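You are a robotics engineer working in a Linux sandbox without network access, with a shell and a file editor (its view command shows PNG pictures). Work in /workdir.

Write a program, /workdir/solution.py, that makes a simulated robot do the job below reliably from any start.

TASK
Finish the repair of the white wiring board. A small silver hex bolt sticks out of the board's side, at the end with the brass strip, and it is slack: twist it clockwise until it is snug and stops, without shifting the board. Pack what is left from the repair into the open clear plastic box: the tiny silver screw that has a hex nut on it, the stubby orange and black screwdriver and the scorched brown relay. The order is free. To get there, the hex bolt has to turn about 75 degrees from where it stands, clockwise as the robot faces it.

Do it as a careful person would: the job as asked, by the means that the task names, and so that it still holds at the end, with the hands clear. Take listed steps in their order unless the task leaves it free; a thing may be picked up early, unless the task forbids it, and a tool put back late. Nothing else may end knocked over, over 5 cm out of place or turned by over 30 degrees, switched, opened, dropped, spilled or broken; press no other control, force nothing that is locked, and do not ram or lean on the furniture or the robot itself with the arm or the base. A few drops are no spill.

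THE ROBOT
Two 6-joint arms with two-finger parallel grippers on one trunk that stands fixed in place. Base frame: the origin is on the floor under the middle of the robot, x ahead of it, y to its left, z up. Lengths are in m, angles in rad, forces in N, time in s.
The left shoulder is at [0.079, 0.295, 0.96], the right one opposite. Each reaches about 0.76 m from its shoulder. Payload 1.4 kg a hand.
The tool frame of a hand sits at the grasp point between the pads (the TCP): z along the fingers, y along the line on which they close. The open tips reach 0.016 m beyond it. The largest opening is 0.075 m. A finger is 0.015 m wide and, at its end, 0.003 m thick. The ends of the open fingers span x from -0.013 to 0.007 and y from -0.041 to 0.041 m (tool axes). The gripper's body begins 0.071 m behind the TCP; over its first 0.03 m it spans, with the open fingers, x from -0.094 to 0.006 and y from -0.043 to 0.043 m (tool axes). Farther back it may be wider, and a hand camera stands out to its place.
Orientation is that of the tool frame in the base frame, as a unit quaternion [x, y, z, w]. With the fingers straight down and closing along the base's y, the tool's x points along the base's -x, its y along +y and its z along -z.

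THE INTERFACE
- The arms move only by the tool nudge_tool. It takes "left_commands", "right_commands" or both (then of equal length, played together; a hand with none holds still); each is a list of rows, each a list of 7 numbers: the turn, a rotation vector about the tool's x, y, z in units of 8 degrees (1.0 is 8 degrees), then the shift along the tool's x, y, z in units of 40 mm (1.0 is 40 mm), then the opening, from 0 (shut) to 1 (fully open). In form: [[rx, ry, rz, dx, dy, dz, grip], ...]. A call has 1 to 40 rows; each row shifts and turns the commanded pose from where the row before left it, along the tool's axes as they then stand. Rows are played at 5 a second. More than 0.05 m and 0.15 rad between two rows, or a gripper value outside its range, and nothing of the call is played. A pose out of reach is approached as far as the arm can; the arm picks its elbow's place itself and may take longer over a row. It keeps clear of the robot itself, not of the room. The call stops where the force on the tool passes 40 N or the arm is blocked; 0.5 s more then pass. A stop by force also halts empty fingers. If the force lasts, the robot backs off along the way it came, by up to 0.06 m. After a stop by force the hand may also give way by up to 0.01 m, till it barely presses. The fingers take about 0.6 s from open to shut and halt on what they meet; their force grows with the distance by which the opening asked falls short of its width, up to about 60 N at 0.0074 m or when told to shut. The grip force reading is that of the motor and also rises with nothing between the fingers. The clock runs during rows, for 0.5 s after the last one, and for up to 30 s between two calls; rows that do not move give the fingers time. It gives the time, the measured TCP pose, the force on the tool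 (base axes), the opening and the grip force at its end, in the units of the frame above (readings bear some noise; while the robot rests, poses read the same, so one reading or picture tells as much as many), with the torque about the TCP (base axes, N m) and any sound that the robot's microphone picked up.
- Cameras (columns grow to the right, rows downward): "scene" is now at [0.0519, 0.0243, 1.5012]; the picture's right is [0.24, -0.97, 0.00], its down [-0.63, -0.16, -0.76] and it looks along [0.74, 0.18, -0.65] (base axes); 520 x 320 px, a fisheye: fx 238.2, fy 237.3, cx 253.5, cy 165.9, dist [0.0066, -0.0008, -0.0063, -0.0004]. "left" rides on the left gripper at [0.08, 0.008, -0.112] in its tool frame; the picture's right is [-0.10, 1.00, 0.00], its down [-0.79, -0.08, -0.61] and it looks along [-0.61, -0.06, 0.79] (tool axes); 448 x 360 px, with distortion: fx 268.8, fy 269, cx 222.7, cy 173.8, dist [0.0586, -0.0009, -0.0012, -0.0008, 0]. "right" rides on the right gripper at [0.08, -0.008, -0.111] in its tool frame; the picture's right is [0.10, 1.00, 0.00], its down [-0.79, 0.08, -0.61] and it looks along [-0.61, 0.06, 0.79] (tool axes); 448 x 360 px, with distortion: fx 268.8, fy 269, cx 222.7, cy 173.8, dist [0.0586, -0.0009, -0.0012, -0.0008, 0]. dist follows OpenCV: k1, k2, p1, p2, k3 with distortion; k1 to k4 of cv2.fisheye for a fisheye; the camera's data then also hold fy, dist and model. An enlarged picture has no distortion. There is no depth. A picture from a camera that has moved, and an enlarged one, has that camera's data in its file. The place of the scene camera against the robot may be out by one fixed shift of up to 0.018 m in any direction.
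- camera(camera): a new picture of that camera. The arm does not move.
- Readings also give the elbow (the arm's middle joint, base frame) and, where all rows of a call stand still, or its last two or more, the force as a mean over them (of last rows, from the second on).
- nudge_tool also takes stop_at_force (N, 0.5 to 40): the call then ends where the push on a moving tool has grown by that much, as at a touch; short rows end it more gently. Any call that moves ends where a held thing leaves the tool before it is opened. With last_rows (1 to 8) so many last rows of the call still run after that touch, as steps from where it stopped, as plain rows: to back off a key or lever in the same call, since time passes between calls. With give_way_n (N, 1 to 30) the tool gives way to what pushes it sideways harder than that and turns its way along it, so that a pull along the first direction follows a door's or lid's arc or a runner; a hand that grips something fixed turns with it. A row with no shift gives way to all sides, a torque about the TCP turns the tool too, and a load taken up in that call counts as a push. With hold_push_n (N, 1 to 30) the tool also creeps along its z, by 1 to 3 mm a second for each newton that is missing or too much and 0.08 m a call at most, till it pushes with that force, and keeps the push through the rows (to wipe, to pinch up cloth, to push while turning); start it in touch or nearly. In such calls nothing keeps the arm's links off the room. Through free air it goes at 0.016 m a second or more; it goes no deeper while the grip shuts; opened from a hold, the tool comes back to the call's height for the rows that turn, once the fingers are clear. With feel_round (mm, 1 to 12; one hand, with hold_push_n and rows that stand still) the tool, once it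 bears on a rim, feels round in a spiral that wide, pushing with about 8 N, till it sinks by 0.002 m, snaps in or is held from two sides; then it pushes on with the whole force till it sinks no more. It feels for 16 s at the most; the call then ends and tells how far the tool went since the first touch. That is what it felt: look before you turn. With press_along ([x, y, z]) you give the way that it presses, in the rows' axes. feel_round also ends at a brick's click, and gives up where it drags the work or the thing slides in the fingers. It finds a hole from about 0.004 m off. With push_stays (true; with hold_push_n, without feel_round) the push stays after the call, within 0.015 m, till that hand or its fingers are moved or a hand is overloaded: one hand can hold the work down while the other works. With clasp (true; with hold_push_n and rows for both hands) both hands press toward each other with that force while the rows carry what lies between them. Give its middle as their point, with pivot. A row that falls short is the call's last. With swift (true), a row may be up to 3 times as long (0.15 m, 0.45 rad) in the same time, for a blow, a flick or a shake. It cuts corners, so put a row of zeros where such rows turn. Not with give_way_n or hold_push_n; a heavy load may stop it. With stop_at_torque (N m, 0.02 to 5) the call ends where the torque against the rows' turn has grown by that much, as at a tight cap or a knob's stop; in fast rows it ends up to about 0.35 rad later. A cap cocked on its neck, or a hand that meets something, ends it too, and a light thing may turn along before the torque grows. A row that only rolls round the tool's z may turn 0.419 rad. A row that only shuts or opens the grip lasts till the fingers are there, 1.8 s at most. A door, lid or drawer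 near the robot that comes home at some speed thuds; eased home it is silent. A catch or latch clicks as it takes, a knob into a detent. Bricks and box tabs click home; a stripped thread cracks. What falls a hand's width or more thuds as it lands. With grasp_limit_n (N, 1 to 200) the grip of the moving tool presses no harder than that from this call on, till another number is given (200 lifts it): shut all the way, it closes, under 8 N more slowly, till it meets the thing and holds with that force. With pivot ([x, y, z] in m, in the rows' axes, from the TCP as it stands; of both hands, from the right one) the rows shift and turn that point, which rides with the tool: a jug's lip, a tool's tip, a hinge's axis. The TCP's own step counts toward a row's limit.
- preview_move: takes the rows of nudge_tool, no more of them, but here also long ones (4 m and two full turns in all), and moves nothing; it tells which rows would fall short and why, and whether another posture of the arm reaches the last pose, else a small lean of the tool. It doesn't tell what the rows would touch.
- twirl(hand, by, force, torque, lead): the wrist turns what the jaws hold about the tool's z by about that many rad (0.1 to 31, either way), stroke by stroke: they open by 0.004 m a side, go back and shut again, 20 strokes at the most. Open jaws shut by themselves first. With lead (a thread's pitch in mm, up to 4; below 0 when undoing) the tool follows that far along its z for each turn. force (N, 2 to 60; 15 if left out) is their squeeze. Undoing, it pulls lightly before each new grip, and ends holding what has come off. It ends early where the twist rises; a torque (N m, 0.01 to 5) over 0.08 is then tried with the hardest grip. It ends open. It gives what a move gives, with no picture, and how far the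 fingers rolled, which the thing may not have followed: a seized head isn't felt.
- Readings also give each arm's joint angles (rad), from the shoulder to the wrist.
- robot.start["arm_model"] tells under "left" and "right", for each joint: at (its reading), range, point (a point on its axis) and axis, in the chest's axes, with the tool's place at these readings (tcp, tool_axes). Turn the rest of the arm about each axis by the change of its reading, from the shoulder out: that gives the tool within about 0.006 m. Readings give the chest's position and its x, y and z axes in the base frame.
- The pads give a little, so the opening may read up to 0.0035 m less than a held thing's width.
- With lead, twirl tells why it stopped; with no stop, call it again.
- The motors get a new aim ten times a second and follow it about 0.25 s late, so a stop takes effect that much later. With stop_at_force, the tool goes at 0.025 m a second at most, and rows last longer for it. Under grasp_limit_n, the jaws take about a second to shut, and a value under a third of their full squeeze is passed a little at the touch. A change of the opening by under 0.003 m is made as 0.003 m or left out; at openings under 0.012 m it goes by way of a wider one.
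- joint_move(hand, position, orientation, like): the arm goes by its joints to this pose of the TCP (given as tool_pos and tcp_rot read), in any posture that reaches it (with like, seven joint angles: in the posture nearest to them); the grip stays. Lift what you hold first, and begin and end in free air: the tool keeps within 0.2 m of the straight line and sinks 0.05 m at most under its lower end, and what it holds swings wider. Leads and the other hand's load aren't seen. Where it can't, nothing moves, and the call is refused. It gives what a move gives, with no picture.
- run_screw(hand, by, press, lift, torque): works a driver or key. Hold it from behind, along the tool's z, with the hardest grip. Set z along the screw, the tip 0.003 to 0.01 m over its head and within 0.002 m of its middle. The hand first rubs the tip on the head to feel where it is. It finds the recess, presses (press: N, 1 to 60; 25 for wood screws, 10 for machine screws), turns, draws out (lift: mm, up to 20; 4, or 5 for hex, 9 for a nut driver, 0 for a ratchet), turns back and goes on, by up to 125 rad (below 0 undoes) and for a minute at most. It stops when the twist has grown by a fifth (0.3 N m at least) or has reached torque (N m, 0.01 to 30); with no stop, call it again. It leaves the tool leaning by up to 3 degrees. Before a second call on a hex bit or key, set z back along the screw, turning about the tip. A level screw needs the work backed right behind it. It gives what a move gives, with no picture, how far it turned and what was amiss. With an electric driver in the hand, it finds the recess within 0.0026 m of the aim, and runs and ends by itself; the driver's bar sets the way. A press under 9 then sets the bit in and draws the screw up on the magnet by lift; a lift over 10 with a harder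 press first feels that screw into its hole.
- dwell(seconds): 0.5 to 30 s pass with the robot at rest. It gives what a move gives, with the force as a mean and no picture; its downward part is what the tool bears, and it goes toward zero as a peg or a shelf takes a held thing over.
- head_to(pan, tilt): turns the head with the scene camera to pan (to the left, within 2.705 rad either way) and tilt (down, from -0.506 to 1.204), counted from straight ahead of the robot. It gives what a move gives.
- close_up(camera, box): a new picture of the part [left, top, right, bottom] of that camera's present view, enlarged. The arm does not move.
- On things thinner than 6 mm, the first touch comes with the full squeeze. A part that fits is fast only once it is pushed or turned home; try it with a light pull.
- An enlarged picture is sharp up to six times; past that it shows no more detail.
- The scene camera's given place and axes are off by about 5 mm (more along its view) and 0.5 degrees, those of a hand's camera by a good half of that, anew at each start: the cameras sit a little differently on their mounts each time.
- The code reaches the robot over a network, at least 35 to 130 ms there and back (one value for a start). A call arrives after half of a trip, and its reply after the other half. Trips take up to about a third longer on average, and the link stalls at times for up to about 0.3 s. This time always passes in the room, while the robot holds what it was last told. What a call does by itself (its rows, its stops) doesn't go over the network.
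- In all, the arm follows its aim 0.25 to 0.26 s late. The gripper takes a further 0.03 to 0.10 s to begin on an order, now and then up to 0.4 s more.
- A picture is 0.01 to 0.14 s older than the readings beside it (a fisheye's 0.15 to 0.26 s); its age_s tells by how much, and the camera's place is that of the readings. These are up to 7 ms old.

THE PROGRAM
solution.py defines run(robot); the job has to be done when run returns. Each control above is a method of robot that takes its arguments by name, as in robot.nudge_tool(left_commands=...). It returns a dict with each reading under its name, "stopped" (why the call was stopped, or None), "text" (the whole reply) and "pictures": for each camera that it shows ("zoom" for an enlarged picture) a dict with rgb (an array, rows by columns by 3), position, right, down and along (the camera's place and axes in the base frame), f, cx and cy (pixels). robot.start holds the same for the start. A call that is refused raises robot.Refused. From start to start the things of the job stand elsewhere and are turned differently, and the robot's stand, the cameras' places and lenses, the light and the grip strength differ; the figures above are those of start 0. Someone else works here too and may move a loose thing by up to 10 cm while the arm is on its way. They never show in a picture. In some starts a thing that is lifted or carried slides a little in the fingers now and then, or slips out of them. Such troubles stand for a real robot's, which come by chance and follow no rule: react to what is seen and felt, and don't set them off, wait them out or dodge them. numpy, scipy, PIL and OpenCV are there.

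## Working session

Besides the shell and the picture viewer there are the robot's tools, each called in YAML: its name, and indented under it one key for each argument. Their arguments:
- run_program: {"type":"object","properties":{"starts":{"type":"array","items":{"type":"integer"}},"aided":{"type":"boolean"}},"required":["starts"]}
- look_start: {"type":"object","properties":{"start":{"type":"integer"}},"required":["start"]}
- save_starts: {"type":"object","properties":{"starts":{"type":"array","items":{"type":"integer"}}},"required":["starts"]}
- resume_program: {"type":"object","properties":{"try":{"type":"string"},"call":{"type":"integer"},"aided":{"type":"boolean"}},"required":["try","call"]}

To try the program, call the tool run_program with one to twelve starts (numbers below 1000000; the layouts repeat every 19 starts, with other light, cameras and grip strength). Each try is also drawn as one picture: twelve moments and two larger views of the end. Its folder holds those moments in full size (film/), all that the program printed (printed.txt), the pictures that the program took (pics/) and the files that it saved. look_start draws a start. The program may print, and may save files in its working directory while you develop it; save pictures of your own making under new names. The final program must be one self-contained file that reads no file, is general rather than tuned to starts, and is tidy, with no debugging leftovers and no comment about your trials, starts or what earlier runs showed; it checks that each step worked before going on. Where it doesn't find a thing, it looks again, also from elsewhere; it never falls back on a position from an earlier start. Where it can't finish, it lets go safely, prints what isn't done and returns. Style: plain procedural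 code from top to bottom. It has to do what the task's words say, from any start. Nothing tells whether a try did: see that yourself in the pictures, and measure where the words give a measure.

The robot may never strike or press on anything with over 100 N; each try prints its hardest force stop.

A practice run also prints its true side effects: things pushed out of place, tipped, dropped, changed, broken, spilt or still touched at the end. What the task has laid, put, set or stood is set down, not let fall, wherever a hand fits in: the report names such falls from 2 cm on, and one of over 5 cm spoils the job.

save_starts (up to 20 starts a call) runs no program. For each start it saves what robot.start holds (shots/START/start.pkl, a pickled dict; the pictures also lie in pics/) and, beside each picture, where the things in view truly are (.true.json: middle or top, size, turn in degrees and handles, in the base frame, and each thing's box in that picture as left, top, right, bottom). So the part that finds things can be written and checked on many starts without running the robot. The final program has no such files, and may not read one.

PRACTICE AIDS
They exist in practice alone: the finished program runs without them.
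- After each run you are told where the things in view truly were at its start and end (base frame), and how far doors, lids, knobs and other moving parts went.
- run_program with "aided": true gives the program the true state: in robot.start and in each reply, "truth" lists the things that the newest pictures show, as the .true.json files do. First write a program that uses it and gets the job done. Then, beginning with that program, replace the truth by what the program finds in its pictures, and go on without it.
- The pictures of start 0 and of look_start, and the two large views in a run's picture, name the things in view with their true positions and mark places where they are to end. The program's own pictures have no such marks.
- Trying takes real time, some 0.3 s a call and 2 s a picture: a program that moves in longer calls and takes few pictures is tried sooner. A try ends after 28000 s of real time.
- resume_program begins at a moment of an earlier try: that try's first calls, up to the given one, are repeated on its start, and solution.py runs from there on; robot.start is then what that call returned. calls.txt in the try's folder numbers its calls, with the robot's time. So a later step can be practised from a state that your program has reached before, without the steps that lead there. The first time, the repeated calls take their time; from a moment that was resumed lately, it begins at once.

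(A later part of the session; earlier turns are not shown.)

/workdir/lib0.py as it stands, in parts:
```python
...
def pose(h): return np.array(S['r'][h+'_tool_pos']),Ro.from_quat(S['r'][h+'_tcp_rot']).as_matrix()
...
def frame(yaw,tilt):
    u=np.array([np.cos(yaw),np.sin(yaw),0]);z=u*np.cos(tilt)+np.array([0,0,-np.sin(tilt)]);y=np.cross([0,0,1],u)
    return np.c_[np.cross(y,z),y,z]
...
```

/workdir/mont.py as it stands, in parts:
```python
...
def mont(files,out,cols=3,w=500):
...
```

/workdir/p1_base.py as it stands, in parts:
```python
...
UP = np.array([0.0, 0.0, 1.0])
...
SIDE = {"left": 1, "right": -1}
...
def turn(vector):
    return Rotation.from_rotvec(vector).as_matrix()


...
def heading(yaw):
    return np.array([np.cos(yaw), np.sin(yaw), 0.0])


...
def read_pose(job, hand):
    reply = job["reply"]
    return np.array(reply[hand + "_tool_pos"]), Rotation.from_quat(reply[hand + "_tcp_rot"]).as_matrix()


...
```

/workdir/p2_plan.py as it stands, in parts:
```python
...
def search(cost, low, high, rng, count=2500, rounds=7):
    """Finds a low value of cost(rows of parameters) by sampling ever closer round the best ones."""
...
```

View /workdir/v/a.png

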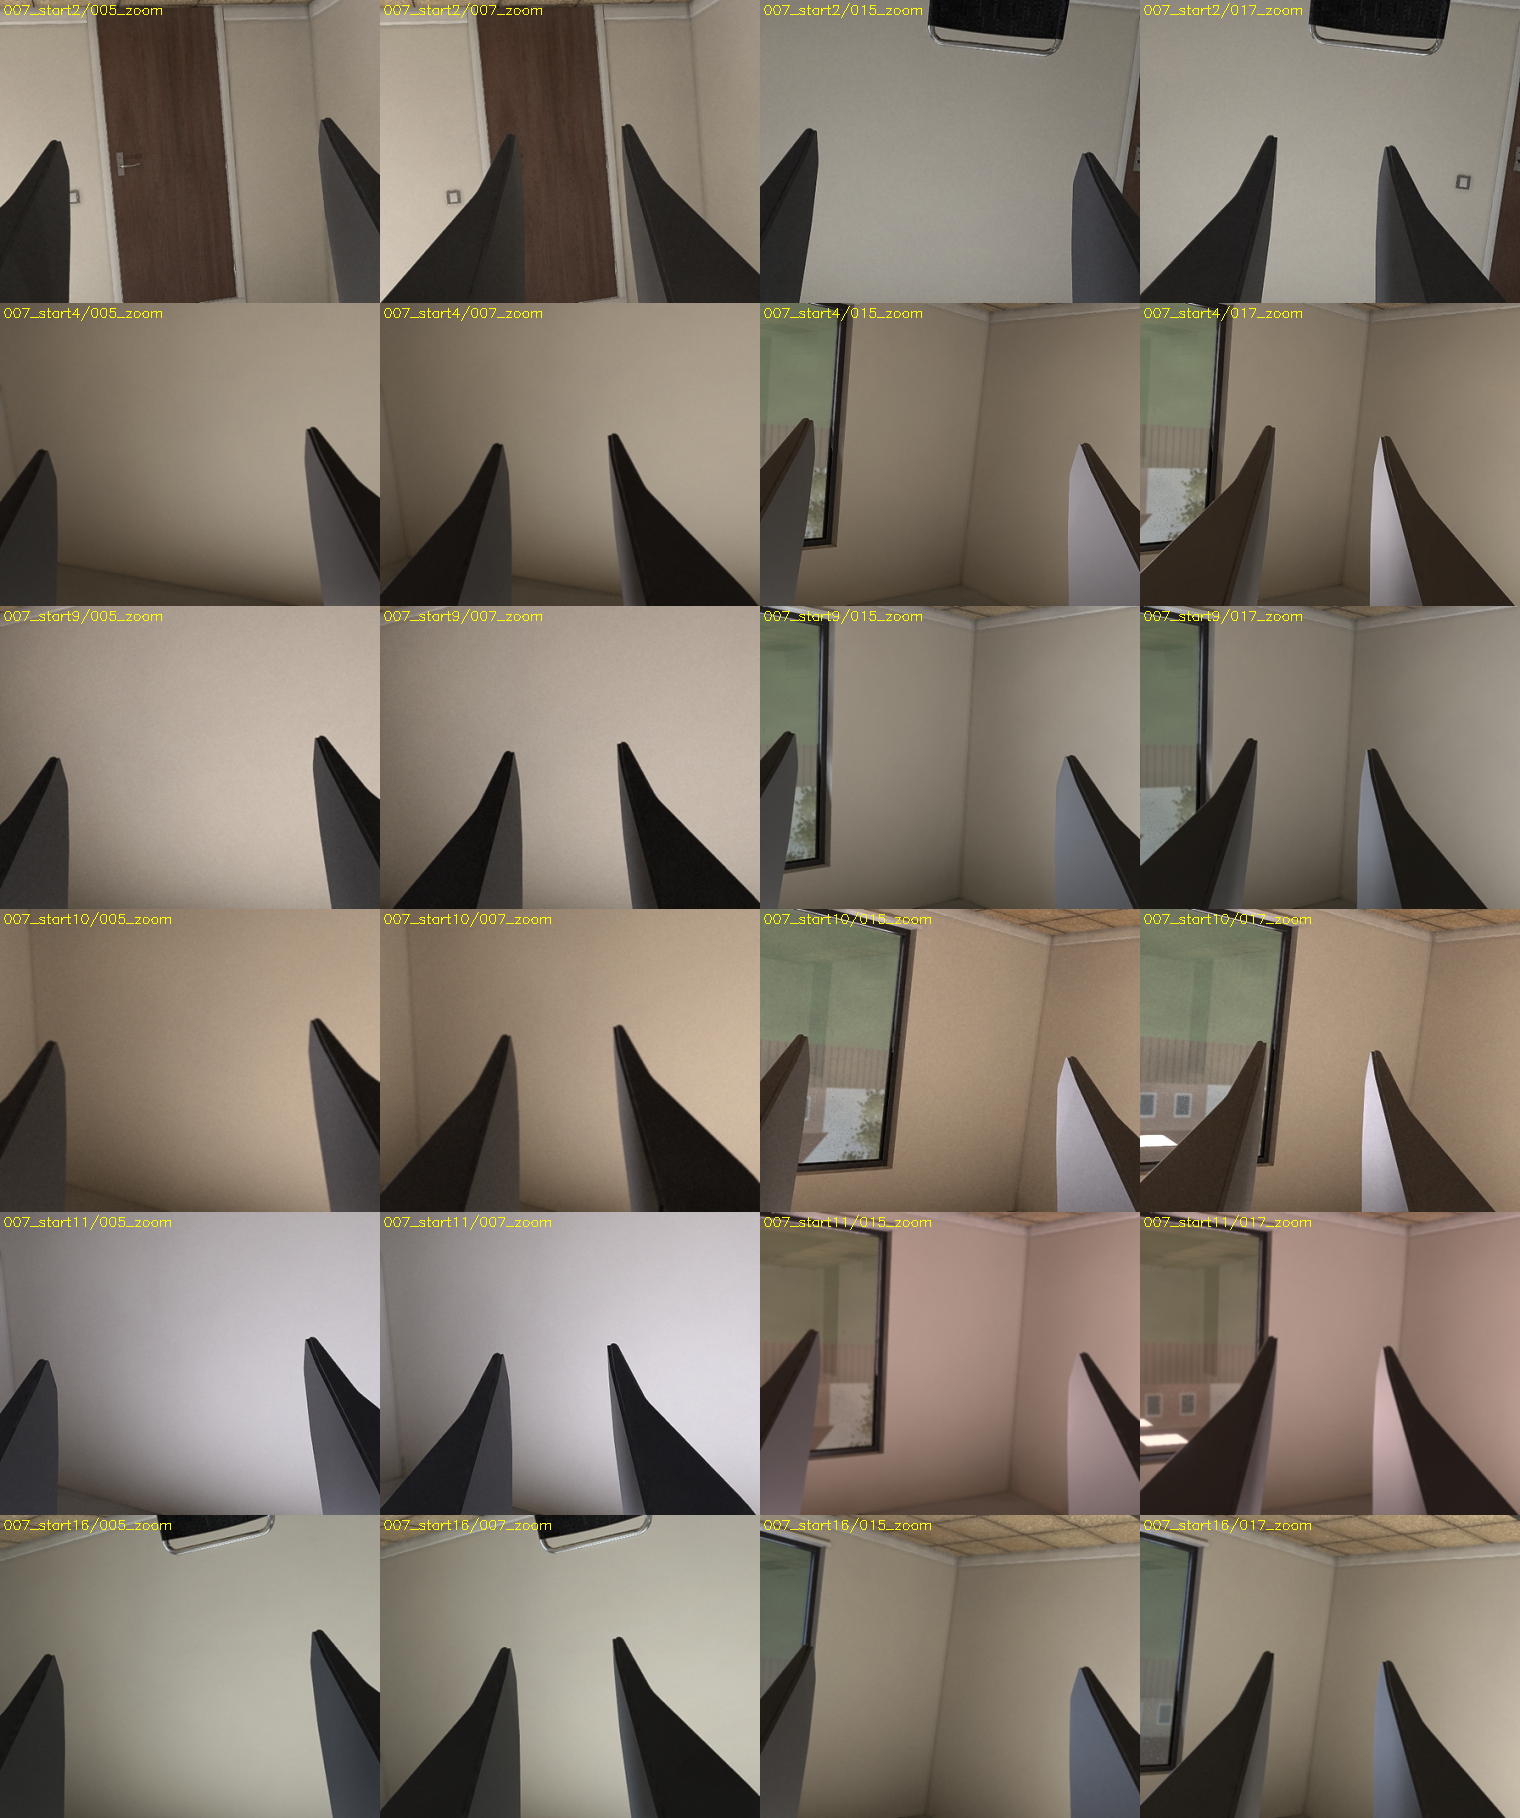

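```bash
cd /workdir; cat > lg.py <<'E'
import pickle,numpy as np,cv2
np.set_printoptions(precision=4,suppress=True,linewidth=200)
def load(run): return pickle.load(open(f'/workdir/runs/{run}/log.pkl','rb'))
def pics(L,tag,kind=None):
    return [(list(r['pictures'].values())[0],s) for t,n,kw,r,s in L if t.startswith(tag) and n in('camera','close_up') and (kind is None or n==kind)]
def truth(L,n,upto=None):
    for e in L[:upto][::-1]:
        for t in e[3].get('truth',[]):
            if t['name']==n: return t
def save(ims,cols,w,out='/workdir/v/a.png'):
    from mont import mont
    mont([np.ascontiguousarray(i[:,:,::-1] if i.ndim==3 else np.dstack([i]*3)).astype(np.uint8) for i in ims],out,cols,w)
E
python -c "
from lg import *
ims=[]
for r in ('006_start1','006_start15'):
    L=load(r)
    for p,s in pics(L,'bolt'): ims.append(p['rgb']); print({k:v for k,v in p.items() if k in('f','cx','cy','age_s')})
save(ims,4,390)
print(truth(L,'hex bolt'))
print([ (t['name'],t.get('size')) for t in L[0][3]['truth']])
"
```

```text
{'f': 268.8, 'cx': 222.7, 'cy': 173.8, 'age_s': 0.048}
{'f': 929.0, 'cx': 222.8, 'cy': 349.4, 'age_s': 0.038}
{'f': 268.8, 'cx': 222.7, 'cy': 173.8, 'age_s': 0.05}
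{'f': 929.7, 'cx': 233.1, 'cy': 236.6, 'age_s': 0.054}
{'f': 268.8, 'cx': 222.7, 'cy': 173.8, 'age_s': 0.028}
{'f': 930.4, 'cx': 321.9, 'cy': 209.3, 'age_s': 0.041}
{'f': 268.8, 'cx': 222.7, 'cy': 173.8, 'age_s': 0.041}
{'f': 936.7, 'cx': 68.2, 'cy': 580.5, 'age_s': 0.037}
{'f': 268.8, 'cx': 222.7, 'cy': 173.8, 'age_s': 0.039}
{'f': 929.7, 'cx': 198.9, 'cy': 195.5, 'age_s': 0.031}
{'f': 268.8, 'cx': 222.7, 'cy': 173.8, 'age_s': 0.044}
{'f': 930.2, 'cx': 226.1, 'cy': 243.4, 'age_s': 0.027}
{'name': 'hex bolt', 'centre': [0.327, 0.113, 0.714], 'moves': 'turns', 'axis': [-0.65, -0.76, 0.0], 'pivot': [0.334, 0.12, 0.714], 'now': 75.0, 'shut_open': [0.0, 1800.0]}
[('hex bolt', None), ('lidded parts box', [0.162, 0.09, 0.061]), ('scorched relay', [0.022, 0.028, 0.042]), ('plug-in relay', [0.022, 0.028, 0.042]), ('half-connected wire', [0.033, 0.015, 0.016]), ('yellow wire length', None), ('half-connected wire', [0.028, 0.023, 0.018]), ('half-connected wire', [0.04, 0.01, 0.027]), ('yellow wire length', None), ('half-connected wire', [0.048, 0.011, 0.011]), ('blue wire length', None), ('white wire length', None), ('yellow wire length', None), ('half-connected wire', [0.027, 0.025, 0.019]), ('yellow wire length', None), ('yellow wire length', None)]
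```

View /workdir/v/a.png

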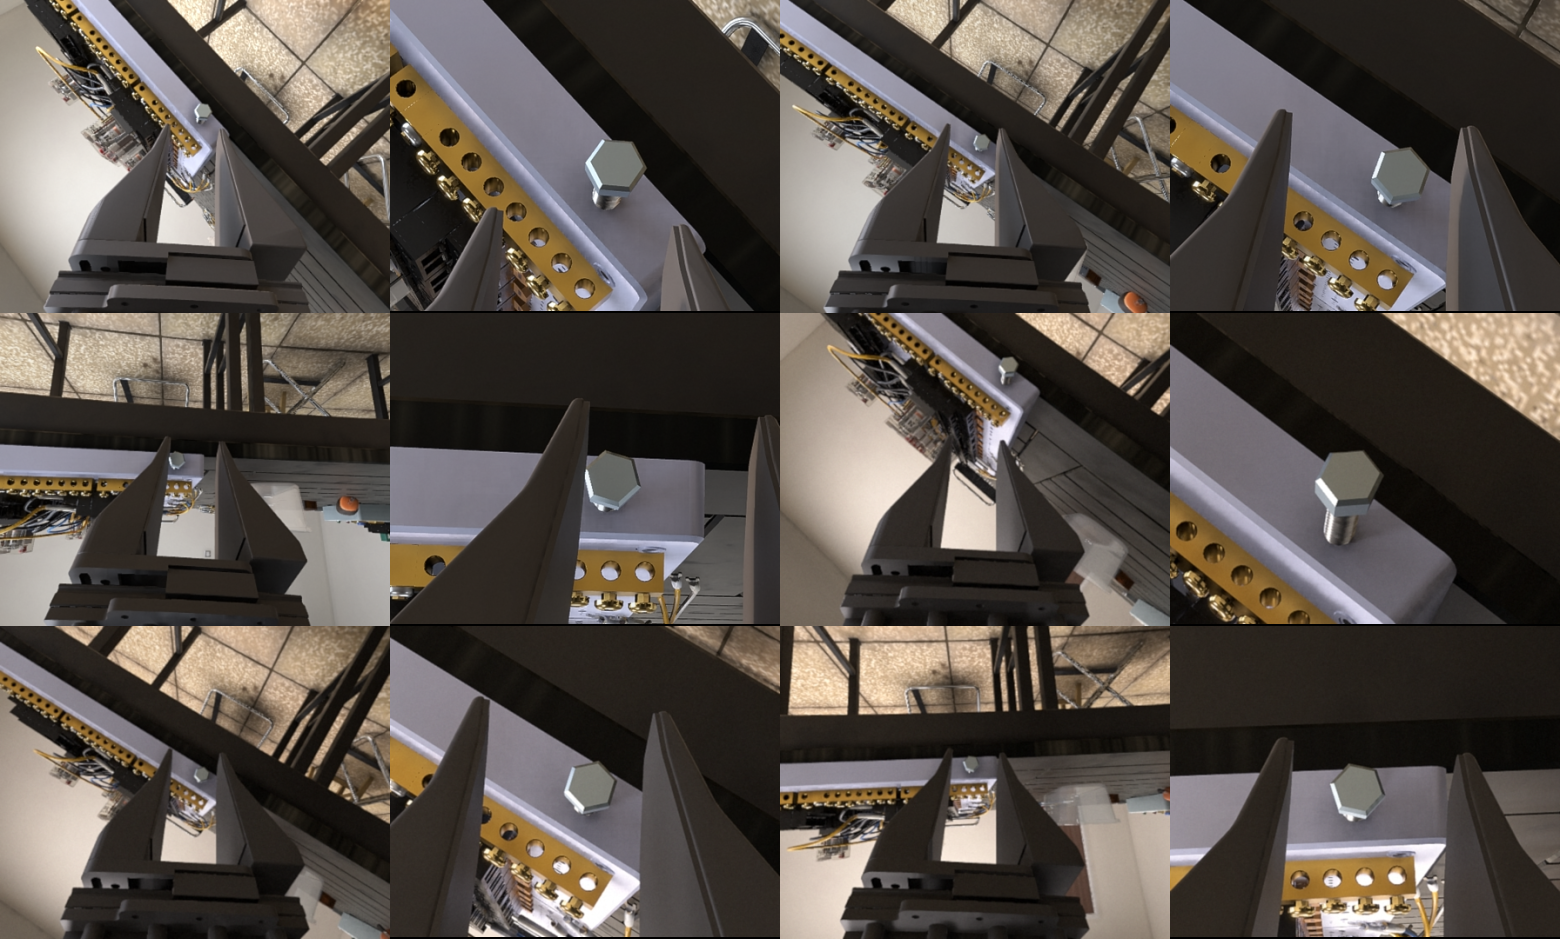

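```bash
cd /workdir
cat > t1.py <<'E'
from lg import *
from scipy.spatial.transform import Rotation as Ro
ims=[]
for r in (2,4,9,10,11,16):
  L=load(f'007_start{r}')
  for h in ('left','right'):
    for p,s in pics(L,'tips_'+h):
        P=np.array(s[h+'_tool_pos']);A=Ro.from_quat(s[h+'_tcp_rot']).as_matrix();w=s[h+'_grip_width']
        c=A.T@(p['position']-P);R=A.T@np.c_[p['right'],p['down'],p['along']]
        if w>0.05: print(r,h,c,R[:,2],w,p['f'])
        if w<0.05:
            ys=np.arange(-0.04,0.04,0.0001);zs=np.arange(0.025,-0.03,-0.0001)
            X=np.stack([np.full((len(zs),len(ys)),0.006),*np.meshgrid(ys,zs)],-1)
            D=(X-c)@R;uv=(D[...,:2]/D[...,2:]*p['f']+[p['cx'],p['cy']]).astype(np.float32)
            o=cv2.remap(p['rgb'],uv[...,0],uv[...,1],cv2.INTER_CUBIC);o=((o/255.)**0.6*255).astype(np.uint8)
            for y in np.arange(-0.04,0.04,0.005): cv2.line(o,(int(round((y+0.04)/0.0001)),0),(int(round((y+0.04)/0.0001)),550),(0,200,0),1)
            for z in np.arange(-0.024,0.025,0.01): cv2.line(o,(0,int(round((0.025-z)/0.0001))),(800,int(round((0.025-z)/0.0001))),(0,200,0),1)
            ims.append(o)
save(ims[2:8],2,800)
E
python t1.py
```

```text
2 left [ 0.0801  0.008  -0.1111] [-0.6091 -0.0595  0.7909] 0.075 606.7
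2 right [ 0.0804 -0.0081 -0.1107] [-0.6089  0.0624  0.7909] 0.075 606.7
4 left [ 0.0801  0.0075 -0.1113] [-0.6084 -0.0605  0.7914] 0.0749 606.7
4 right [ 0.0803 -0.0078 -0.111 ] [-0.6083  0.0591  0.7916] 0.0749 606.7
9 left [ 0.0802  0.0075 -0.1114] [-0.6091 -0.0585  0.7909] 0.075 606.7
9 right [ 0.0805 -0.0084 -0.1106] [-0.6098  0.0595  0.7904] 0.075 606.7
10 left [ 0.0802  0.0074 -0.1116] [-0.6083 -0.0598  0.7914] 0.0749 606.7
10 right [ 0.0805 -0.0076 -0.1109] [-0.6081  0.0576  0.7918] 0.0749 606.7
11 left [ 0.0804  0.0073 -0.1112] [-0.6107 -0.058   0.7898] 0.0749 606.7
11 right [ 0.0808 -0.0078 -0.1109] [-0.611   0.0595  0.7894] 0.0749 606.7
16 left [ 0.0801  0.0077 -0.1116] [-0.6076 -0.0587  0.7921] 0.0751 606.7
16 right [ 0.0804 -0.0078 -0.1106] [-0.6091  0.0597  0.7909] 0.0751 606.7
```

View /workdir/v/a.png

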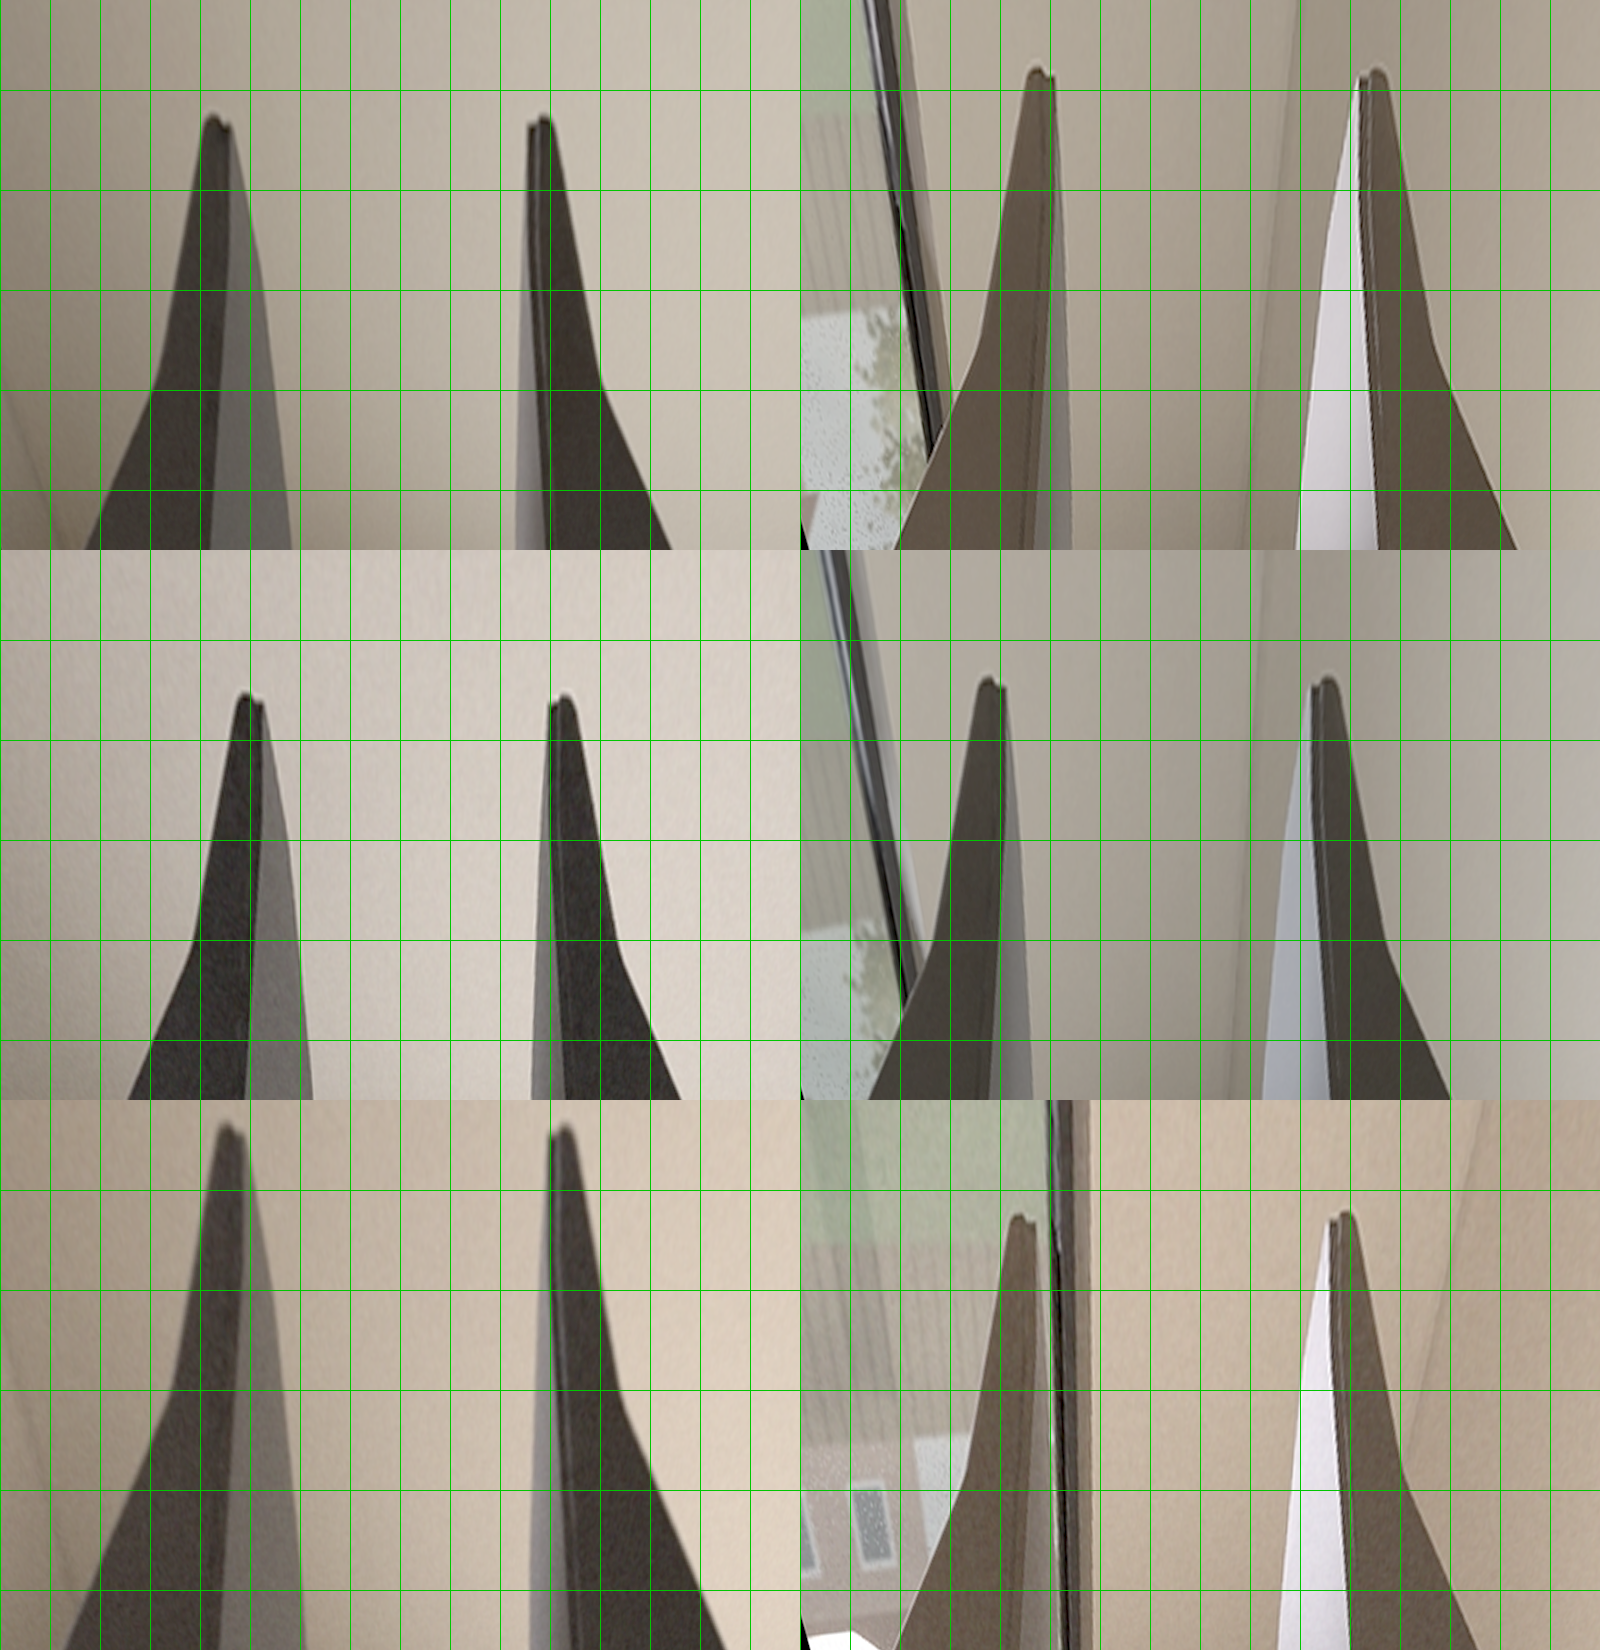

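```bash
cd /workdir; cat > p3_pic.py <<'E'
# ---------------------------------------------------------------- pictures

# The outline of a finger's straight edge near its tip, as thickness and height.
FINGER_OUTLINE = np.array([[0.0, 0.002], [0.0, 0.0153], [0.0023, 0.016], [0.0072, -0.0105], [0.0135, -0.024]])


def view_of(picture):
    return {"rgb": picture["rgb"].astype(np.float32), "pos": np.array(picture["position"]), "f": picture["f"],
            "axes": np.c_[picture["right"], picture["down"], picture["along"]],
            "centre": np.array([picture["cx"], picture["cy"]])}


def posed(view, pos, axes):
    """The view of a hand's camera with the tool at this pose."""
    return {**view, "pos": pos + axes @ view["pos"], "axes": axes @ view["axes"]}


def project(view, points):
    local = (points - view["pos"]) @ view["axes"]
    return local[..., :2] / np.maximum(local[..., 2:], 0.001) * view["f"] + view["centre"]


def rays(view, pixels):
    return np.insert((pixels - view["centre"]) / view["f"], 2, 1.0, -1) @ view["axes"].T


def on_level(view, pixels, height):
    """Where the rays of these pixels meet a level plane."""
    way = rays(view, pixels)
    return view["pos"] + way * (height - view["pos"][2]) / np.minimum(way[..., 2:], -0.01)


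def sample(image, pixels):
    flat = pixels.reshape(-1, pixels.shape[-2], 2).astype(np.float32)
    return cv2.remap(image, flat, None, cv2.INTER_LINEAR).reshape(pixels.shape[:-1] + image.shape[2:])


def blur(image, sigma):
    return cv2.GaussianBlur(image.astype(np.float32), (0, 0), sigma)


def disc(size):
    return cv2.getStructuringElement(cv2.MORPH_ELLIPSE, (size, size))


def grow(mask, size):
    return cv2.dilate(mask.astype(np.uint8), disc(size)) > 0


def along_outline(corners, count):
    """Points along each side of a plane outline, and the unit vectors across it."""
    sides = np.diff(corners, axis=0)
    points = corners[:-1, None] + sides[:, None] * np.linspace(0.1, 0.9, count)[:, None]
    across = sides[:, ::-1] * [1, -1] / np.linalg.norm(sides, axis=1, keepdims=True)
    return points.reshape(-1, 2), np.repeat(across, count, 0)


def contrast(view, image, points, across):
    """How much a picture changes across each of these points."""
    change = sample(image, project(view, points + across)) - sample(image, project(view, points - across))
    return np.linalg.norm(change, axis=-1)


def take(job, camera, middle, width):
    """An enlarged picture round a pixel of the camera's present view."""
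    size, span = ((520, 320), (width, width)) if camera == "scene" else ((448, 360), (width, 0.8 * width))
    corner = np.clip(np.array(middle) - np.array(span) / 2, 0, np.array(size) - span)
    box = np.round(np.r_[corner, corner + span]).astype(int).tolist()
    return view_of(job["robot"].close_up(camera=camera, box=box)["pictures"]["zoom"])


def look(job, hand, middle=(224, 180), width=448):
    """A picture from a hand's camera, with the camera's place in the tool frame."""
    return {**take(job, hand, middle, width), **job["mount"][hand]}


def fit_mount(views, openings, rng):
    """How far a camera sits off its given place, from the finger tips in its pictures; and how sure that is."""
    flat, across = along_outline(FINGER_OUTLINE, 7)

    def cost(shifts, reach):
        total = 0
        for view, opening in zip(views, openings):
            image = blur(np.log(view["rgb"] + 20), 1500 * reach)
            for side in (-1, 1):
                points = np.c_[np.full(len(flat), 0.006), side * (flat[:, 0] + opening / 2), flat[:, 1]]
                step = np.c_[np.zeros(len(flat)), side * across[:, 0], across[:, 1]] * reach
                total += np.tanh(contrast(view, image, points - shifts[:, None], step) / 0.6).mean(1)
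        return -total / (2 * len(views))

    rough = search(lambda shifts: cost(shifts, 0.0009), [-0.016] * 3, [0.016] * 3, rng, 12000)[0]
    shift, value = search(lambda shifts: cost(shifts, 0.0004), rough - 0.002, rough + 0.002, rng)
    return shift, -value
E
cat > t2.py <<'E'
from lg import *
import time
exec(open('p1_base.py').read()+open('p2_plan.py').read()+open('p3_pic.py').read())
def tool_view(p,L,h):
    s=L[0][3];c=view_of(s['pictures'][h]);P,A=read_pose({'reply':s},h)
    return {**view_of(p),'pos':A.T@(c['pos']-P),'axes':A.T@c['axes']}
if __name__=='__main__':
  ims=[];M={}
  for r in ('007_start2','007_start4','007_start9','007_start10','007_start11','007_start16'):
    L=load(r)
    for h in SIDE:
        ps=pics(L,'tips_'+h);vs=[tool_view(p,L,h) for p,s in ps];ws=[s[h+'_grip_width'] for p,s in ps]
        t=time.time();res=[fit_mount(vs,ws,np.random.default_rng(i)) for i in range(3)]
        print(r,h,*[(x*1000).round(1) for x,v in res],round(res[0][1],2),round(time.time()-t,1));M[r,h]=res[0][0]
        v={**vs[1],'pos':vs[1]['pos']+res[0][0]}
        ys=np.arange(-0.03,0.03,0.0001);zs=np.arange(0.022,-0.026,-0.0001)
        X=np.stack([np.full((len(zs),len(ys)),0.006),*np.meshgrid(ys,zs)],-1);o=sample(v['rgb'],project(v,X)).astype(np.uint8)
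        for sd in(-1,1): cv2.polylines(o,[np.int32(np.c_[sd*(FINGER_OUTLINE[:,0]+ws[1]/2)+0.03,0.022-FINGER_OUTLINE[:,1]]*1e4)],False,(0,255,0))
        ims.append(o)
  save(ims,4,400);pickle.dump(M,open('mounts.pkl','wb'))
E
python t2.py
```

```text
007_start2 left [ 0.4 -1.2 -1.4] [ 0.4 -1.2 -1.4] [ 0.4 -1.2 -1.4] 0.76 1.1
007_start2 right [ 0.5 -2.1  2.9] [ 0.5 -2.1  3. ] [ 0.5 -2.1  3. ] 0.81 1.0
007_start4 left [ 1.7  2.6 -0.1] [ 1.7  2.6 -0.1] [ 1.7  2.6 -0.1] 0.88 1.0
007_start4 right [-2.4 -0.3  1.2] [-2.4 -0.3  1.3] [-2.4 -0.3  1.3] 0.78 1.0
007_start9 left [ 4.3 -0.2 -1.4] [ 4.2 -0.2 -1.4] [ 4.2 -0.2 -1.4] 0.89 1.0
007_start9 right [-0.8  3.7  4.7] [-0.7  3.7  4.6] [-0.7  3.7  4.6] 0.86 1.0
007_start10 left [ 0.4  0.5 -5.9] [ 0.4  0.5 -5.9] [ 0.3  0.5 -5.7] 0.86 1.0
007_start10 right [ 2.4  1.7 -1.5] [ 2.4  1.7 -1.5] [ 2.4  1.7 -1.5] 0.84 1.0
007_start11 left [ 2.2  2.1 -0.6] [ 2.2  2.1 -0.6] [ 2.3  2.1 -0.8] 0.88 1.0
007_start11 right [ 0.4 -1.5 -1.5] [ 0.4 -1.5 -1.5] [ 0.4 -1.5 -1.5] 0.84 1.0
007_start16 left [ 0.6  0.6 -2.7] [ 0.6  0.6 -2.7] [ 0.6  0.6 -2.8] 0.86 1.0
007_start16 right [ 0.9 -0.9  3.3] [ 0.9 -0.9  3.3] [ 0.9 -0.9  3.4] 0.83 1.0
```

View /workdir/v/a.png

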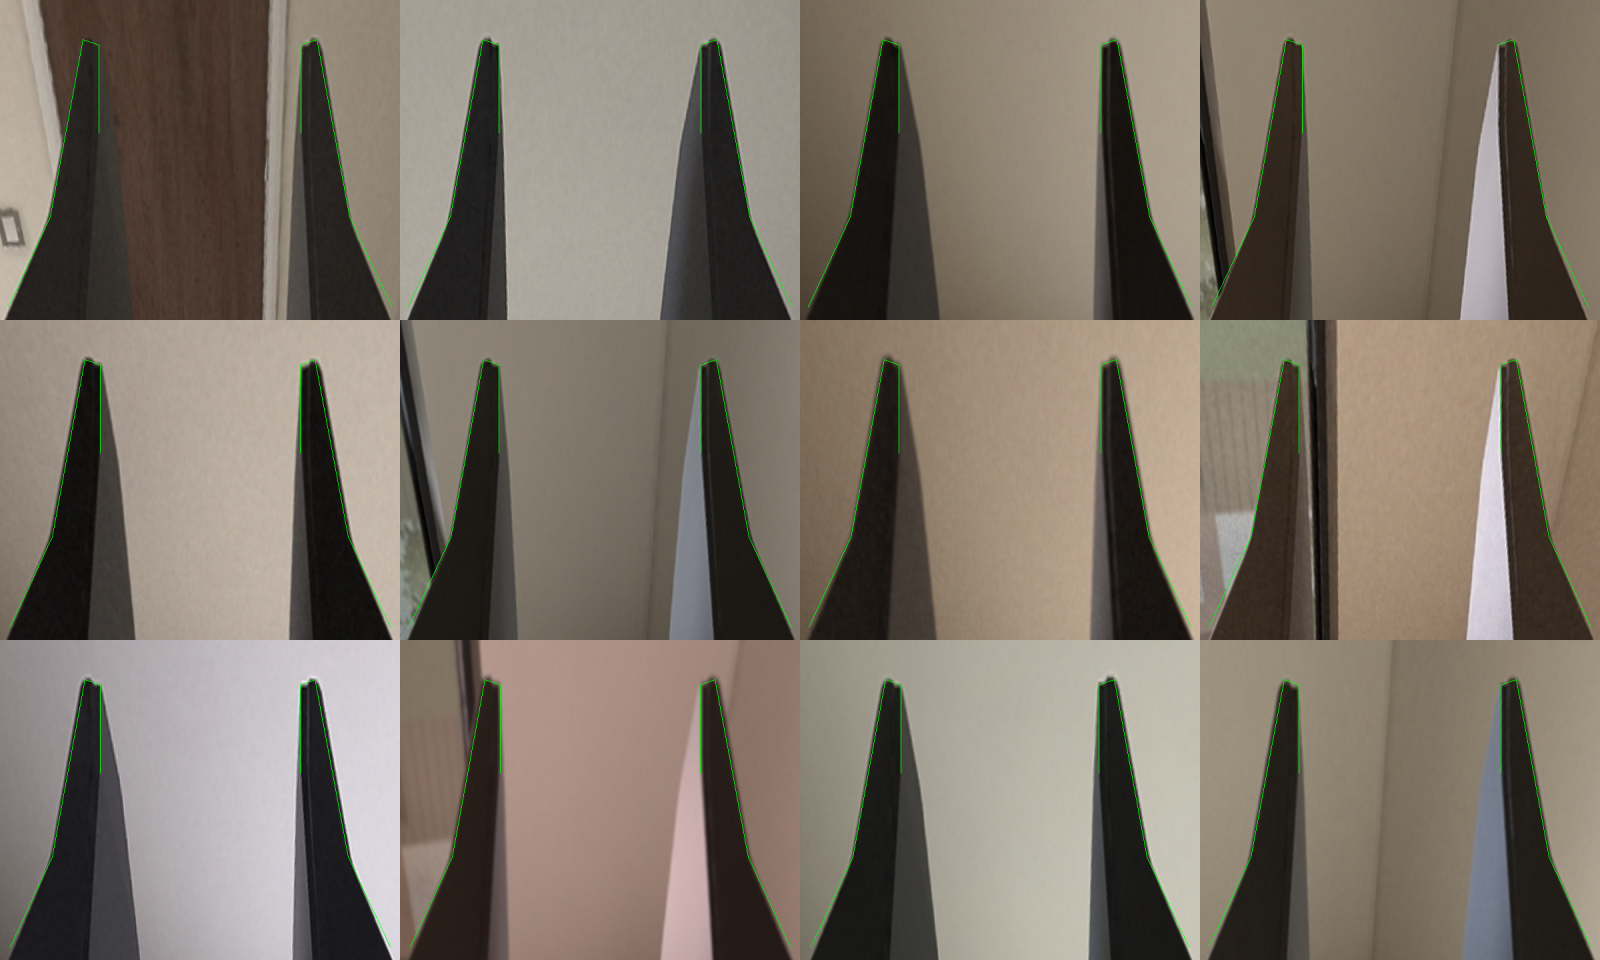

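```bash
cd /workdir; sed -i 's/\[0.0023, 0.016\], \[0.0072, -0.0105\]/[0.0026, 0.016], [0.0075, -0.0105]/' p3_pic.py; cat > t3.py <<'E'
from t2 import *
ims=[]
for r in ('006_start1','006_start15'):
    L=load(r)
    for (p,s),uv in zip(pics(L,'bolt','close_up'),{'006_start1':[(258,186),(264,200),(254,190)],'006_start15':[(208,188),(230,184),(216,187)]}[r]):
        v=view_of(p);x,y=uv;ims.append(cv2.resize(p['rgb'][y-60:y+60,x-60:x+60],None,fx=4,fy=4,interpolation=cv2.INTER_CUBIC))
save(ims,3,480)
E
python t3.py
```

```text
(no output)
```

View /workdir/v/a.png

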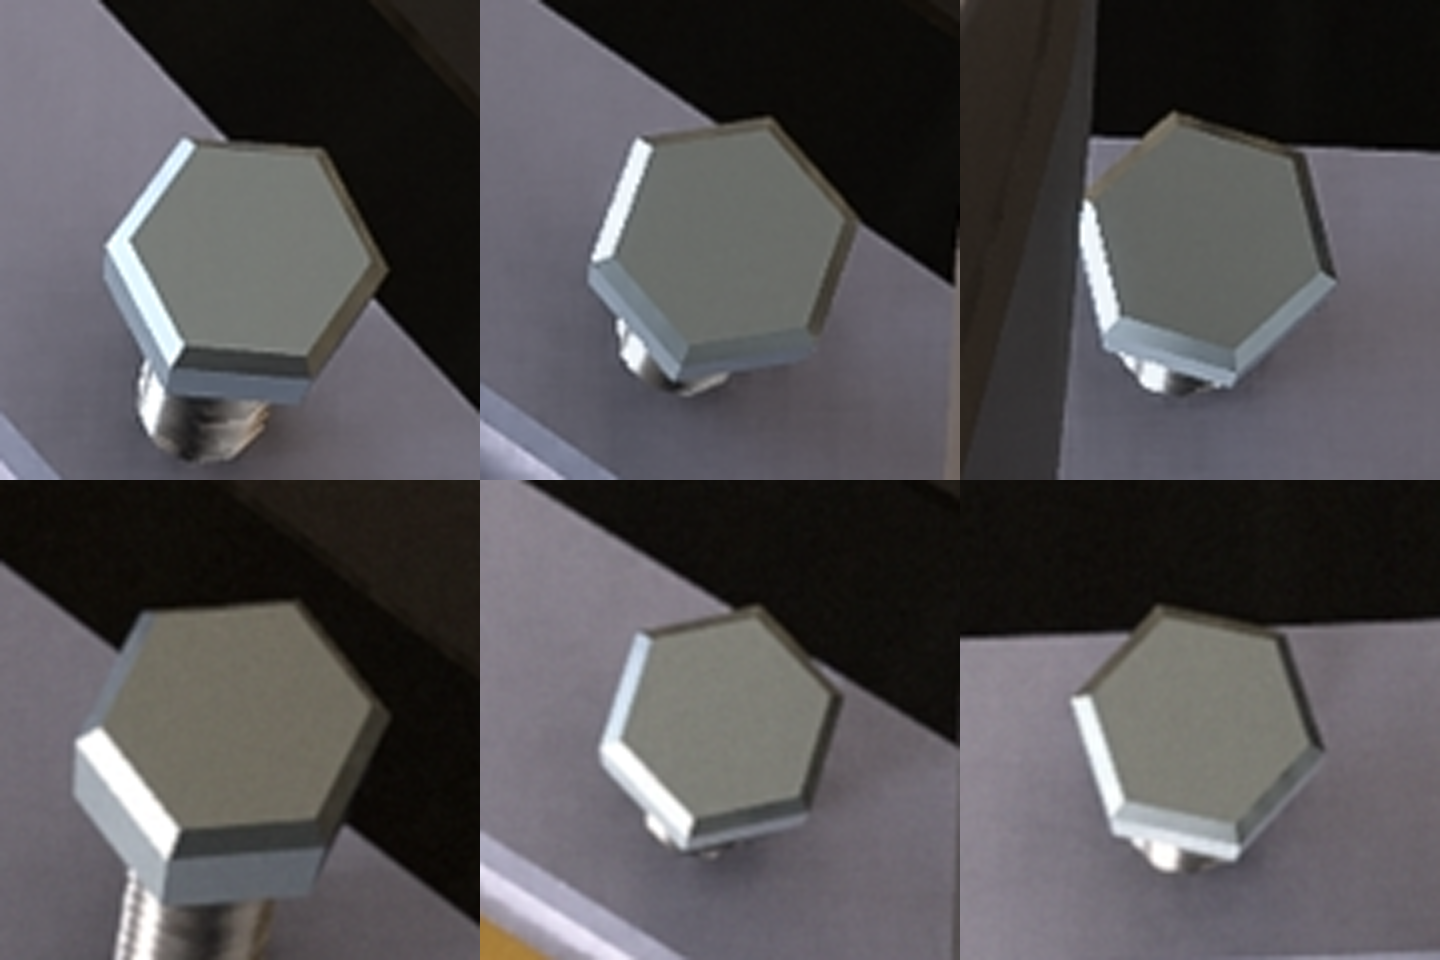

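```bash
cd /workdir; cat > p4_bolt_see.py <<'E'
# ---------------------------------------------------------------- seeing the bolt

HEAD_WIDTH, HEAD_FACE, HEAD_THICKNESS = 0.01, 0.0085, 0.004
BOARD_SIDE, BOARD_LEFT, BOARD_THICKNESS = 0.0175, 0.02, 0.018
SIXTH = np.pi / 3


def clockwise(yaw, angles):
    """Unit vectors square to the bolt: level and to the left at angle zero, then round clockwise."""
    angles = np.asarray(angles)[..., None]
    return np.cos(angles) * heading(yaw + np.pi / 2) + np.sin(angles) * UP


def find_hexagon(view, guess, yaw, reach, rng):
    """The middle of the bolt's head near a guess, the angle of its flats, and how well an even hexagon fits."""
    way = (guess - view["pos"]) / np.linalg.norm(guess - view["pos"])
    frame = np.array([clockwise(yaw, 0), clockwise(yaw, np.pi / 2), way])
    face = guess - heading(yaw) * HEAD_THICKNESS / 2
    sides = np.repeat(np.arange(6) * SIXTH, 4)
    slant = np.tile([-0.4, -0.15, 0.15, 0.4], 6)[:, None]

    def cost(rows, image, margin, step):
        middle = (face + rows[:, :3] @ frame)[:, None]
        outline = clockwise(yaw, rows[:, 3:] + sides) + slant * clockwise(yaw, rows[:, 3:] + sides + np.pi / 2)
        core, inner, outer = (sample(image, project(view, middle + outline * radius))
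                              for radius in (HEAD_FACE / 5, HEAD_FACE / 2 - margin, HEAD_FACE / 2 + margin))
        colour = core.mean(1, keepdims=True)
        core, inner, outer = (np.tanh(np.linalg.norm(ring - colour, axis=-1) / step) for ring in (core, inner, outer))
        return core.mean(1) + inner.mean(1) - outer.mean(1)

    image = blur(np.log(view["rgb"] + 20), 0.8)
    span = np.array([reach, reach, 0.012 + reach / 2, SIXTH])
    rough = search(lambda rows: cost(rows, image, 0.0009, 0.25), -span, span, rng, int(3000 + 2e7 * reach ** 2))[0]
    span = np.array([0.001, 0.001, 0.02, 0.2])
    best, value = search(lambda rows: cost(rows, image, 0.0003, 0.3), rough - span, rough + span, rng, rounds=10)
    return guess + best[:3] @ frame, best[3], -value


def board_slope(view, head, yaw, rng):
    """The angle at which the board's lower edge shows beside the bolt."""
    image = blur(np.log(view["rgb"].mean(2) + 20), 1.2)
    lengths = np.linspace(-0.04, 0.012, 40)[:, None]

    def cost(rows):
        down = clockwise(yaw, rows[:, :1] - np.pi / 2)
        points = head + BOARD_SIDE * heading(yaw) + rows[:, 1:, None] * down + lengths * clockwise(yaw, rows[:, :1])
        above, below = (sample(image, project(view, points + down * gap)) for gap in (-0.0004, 0.0004))
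        return -np.tanh(np.where(above * below > 0, above - below, 0)).mean(1)

    return search(cost, [-0.2, 0.004], [0.2, 0.014], rng)[0][0]
E
cat > t3.py <<'E'
from t2 import *
exec(open('p4_bolt_see.py').read())
ims=[];rng=np.random.default_rng(0)
for r in ('006_start1','006_start15'):
    L=load(r);b=truth(L,'hex bolt');u=-np.array(b['axis']);yaw=np.arctan2(u[1],u[0]);H=np.array(b['centre'])-0.007*heading(yaw)
    for p,s in pics(L,'bolt'):
        if 'dist' in p: p={**p,'rgb':cv2.undistort(p['rgb'],np.array([[p['f'],0,p['cx']],[0,p['fy'],p['cy']],[0,0,1]]),np.array(p['dist']))}
        v=view_of(p);t=time.time()
        res=[find_hexagon(v,H,yaw,0.03,rng) for i in range(3)];h,a,sc=res[0];sl=board_slope(v,h,yaw,rng)
        print(r,int(v['f']),[(((x[0]-H)@turn(yaw*UP)*1000).round(1),round(np.degrees(x[1])%60,1),round(x[2],2)) for x in res],'slope',np.degrees(sl).round(1),'rel',np.degrees((a-sl)%SIXTH).round(1),round(time.time()-t,1))
        o=p['rgb'].copy();cv2.polylines(o,[np.int32(16*project(v,h-heading(yaw)*0.002+clockwise(yaw,a+(np.arange(6)+.5)*SIXTH)*HEAD_FACE/2/0.866))],True,(255,0,0),1,cv2.LINE_AA,4);ims.append(o)
save(ims,4,400)
E
python t3.py | sed 's/array//g;s/np.float..//g'
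```

```text
006_start1 268 [(([-0.2, -3.7, -6.8]), (48.7), (0.53)), (([-0.7, -3.6, -6.6]), (48.6), (0.53)), (([-1.2, -3.6, -6.4]), (48.6), (0.53))] slope 0.9 rel 47.8 1.2
006_start1 929 [(([-17.2,  -0.3,  -0.5]), (44.8), (0.91)), (([-17.3,  -0.3,  -0.5]), (44.9), (0.91)), (([-17.3,  -0.3,  -0.5]), (44.9), (0.91))] slope 1.1 rel 43.7 1.1
006_start1 268 [(([-6.1,  0. , -2. ]), (50.2), (0.36)), (([-7.8,  0. , -1.5]), (52.9), (0.36)), (([-5.9,  0. , -2.1]), (49.6), (0.36))] slope 1.0 rel 49.2 1.1
006_start1 929 [(([-18.3,   0.3,   1.4]), (46.6), (0.74)), (([-18.5,   0.3,   1.4]), (46.2), (0.74)), (([-18.4,   0.3,   1.4]), (46.5), (0.74))] slope 1.3 rel 45.3 1.1
006_start1 268 [(([-3.4, 21.5,  2.9]), (37.8), (0.18)), (([-2.9, 21.8,  2.8]), (22.8), (0.18)), (([-4.1, 21.4,  3.1]), (37.3), (0.18))] slope 5.9 rel 31.8 1.1
006_start1 930 [(([-15.6,  -2.7,   3.1]), (46.6), (0.72)), (([-15.8,  -2.7,   3.1]), (46.8), (0.72)), (([-15.7,  -2.7,   3.1]), (47.1), (0.72))] slope 1.4 rel 45.2 1.1
006_start15 268 [(([17.4, -6.3, -6.5]), (41.4), (0.44)), (([17. , -6.2, -6.3]), (41.3), (0.44)), (([17.6, -6.3, -6.6]), (41.5), (0.44))] slope -2.2 rel 43.5 1.1
006_start15 936 [(([ 4.1, -1.9,  1.6]), (42.5), (0.82)), (([ 3.9, -1.8,  1.7]), (42.5), (0.82)), (([ 4. , -1.9,  1.6]), (42.5), (0.82))] slope -2.2 rel 44.6 1.1
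006_start15 268 [(([27.6, -0.7, -7.6]), (39.6), (0.36)), (([26.6, -0.6, -7.3]), (39.1), (0.36)), (([27.6, -0.7, -7.6]), (39.7), (0.36))] slope -1.0 rel 40.7 1.1
006_start15 929 [(([ 6.3,  0.6, -1.6]), (43.4), (0.86)), (([ 6.1,  0.6, -1.5]), (43.5), (0.86)), (([ 6.3,  0.6, -1.6]), (43.4), (0.86))] slope -1.7 rel 45.1 1.0
006_start15 268 [(([22. , -0.1, -5. ]), (47.0), (0.37)), (([21.2, -0.1, -4.7]), (48.1), (0.37)), (([22.4, -0.1, -5.1]), (47.9), (0.37))] slope -1.2 rel 48.2 1.1
006_start15 930 [(([ 6. , -1.2, -0.1]), (45.0), (0.83)), (([ 6. , -1.2, -0.1]), (45.0), (0.83)), (([ 6. , -1.2, -0.1]), (45.1), (0.83))] slope -1.6 rel 46.6 1.1
```

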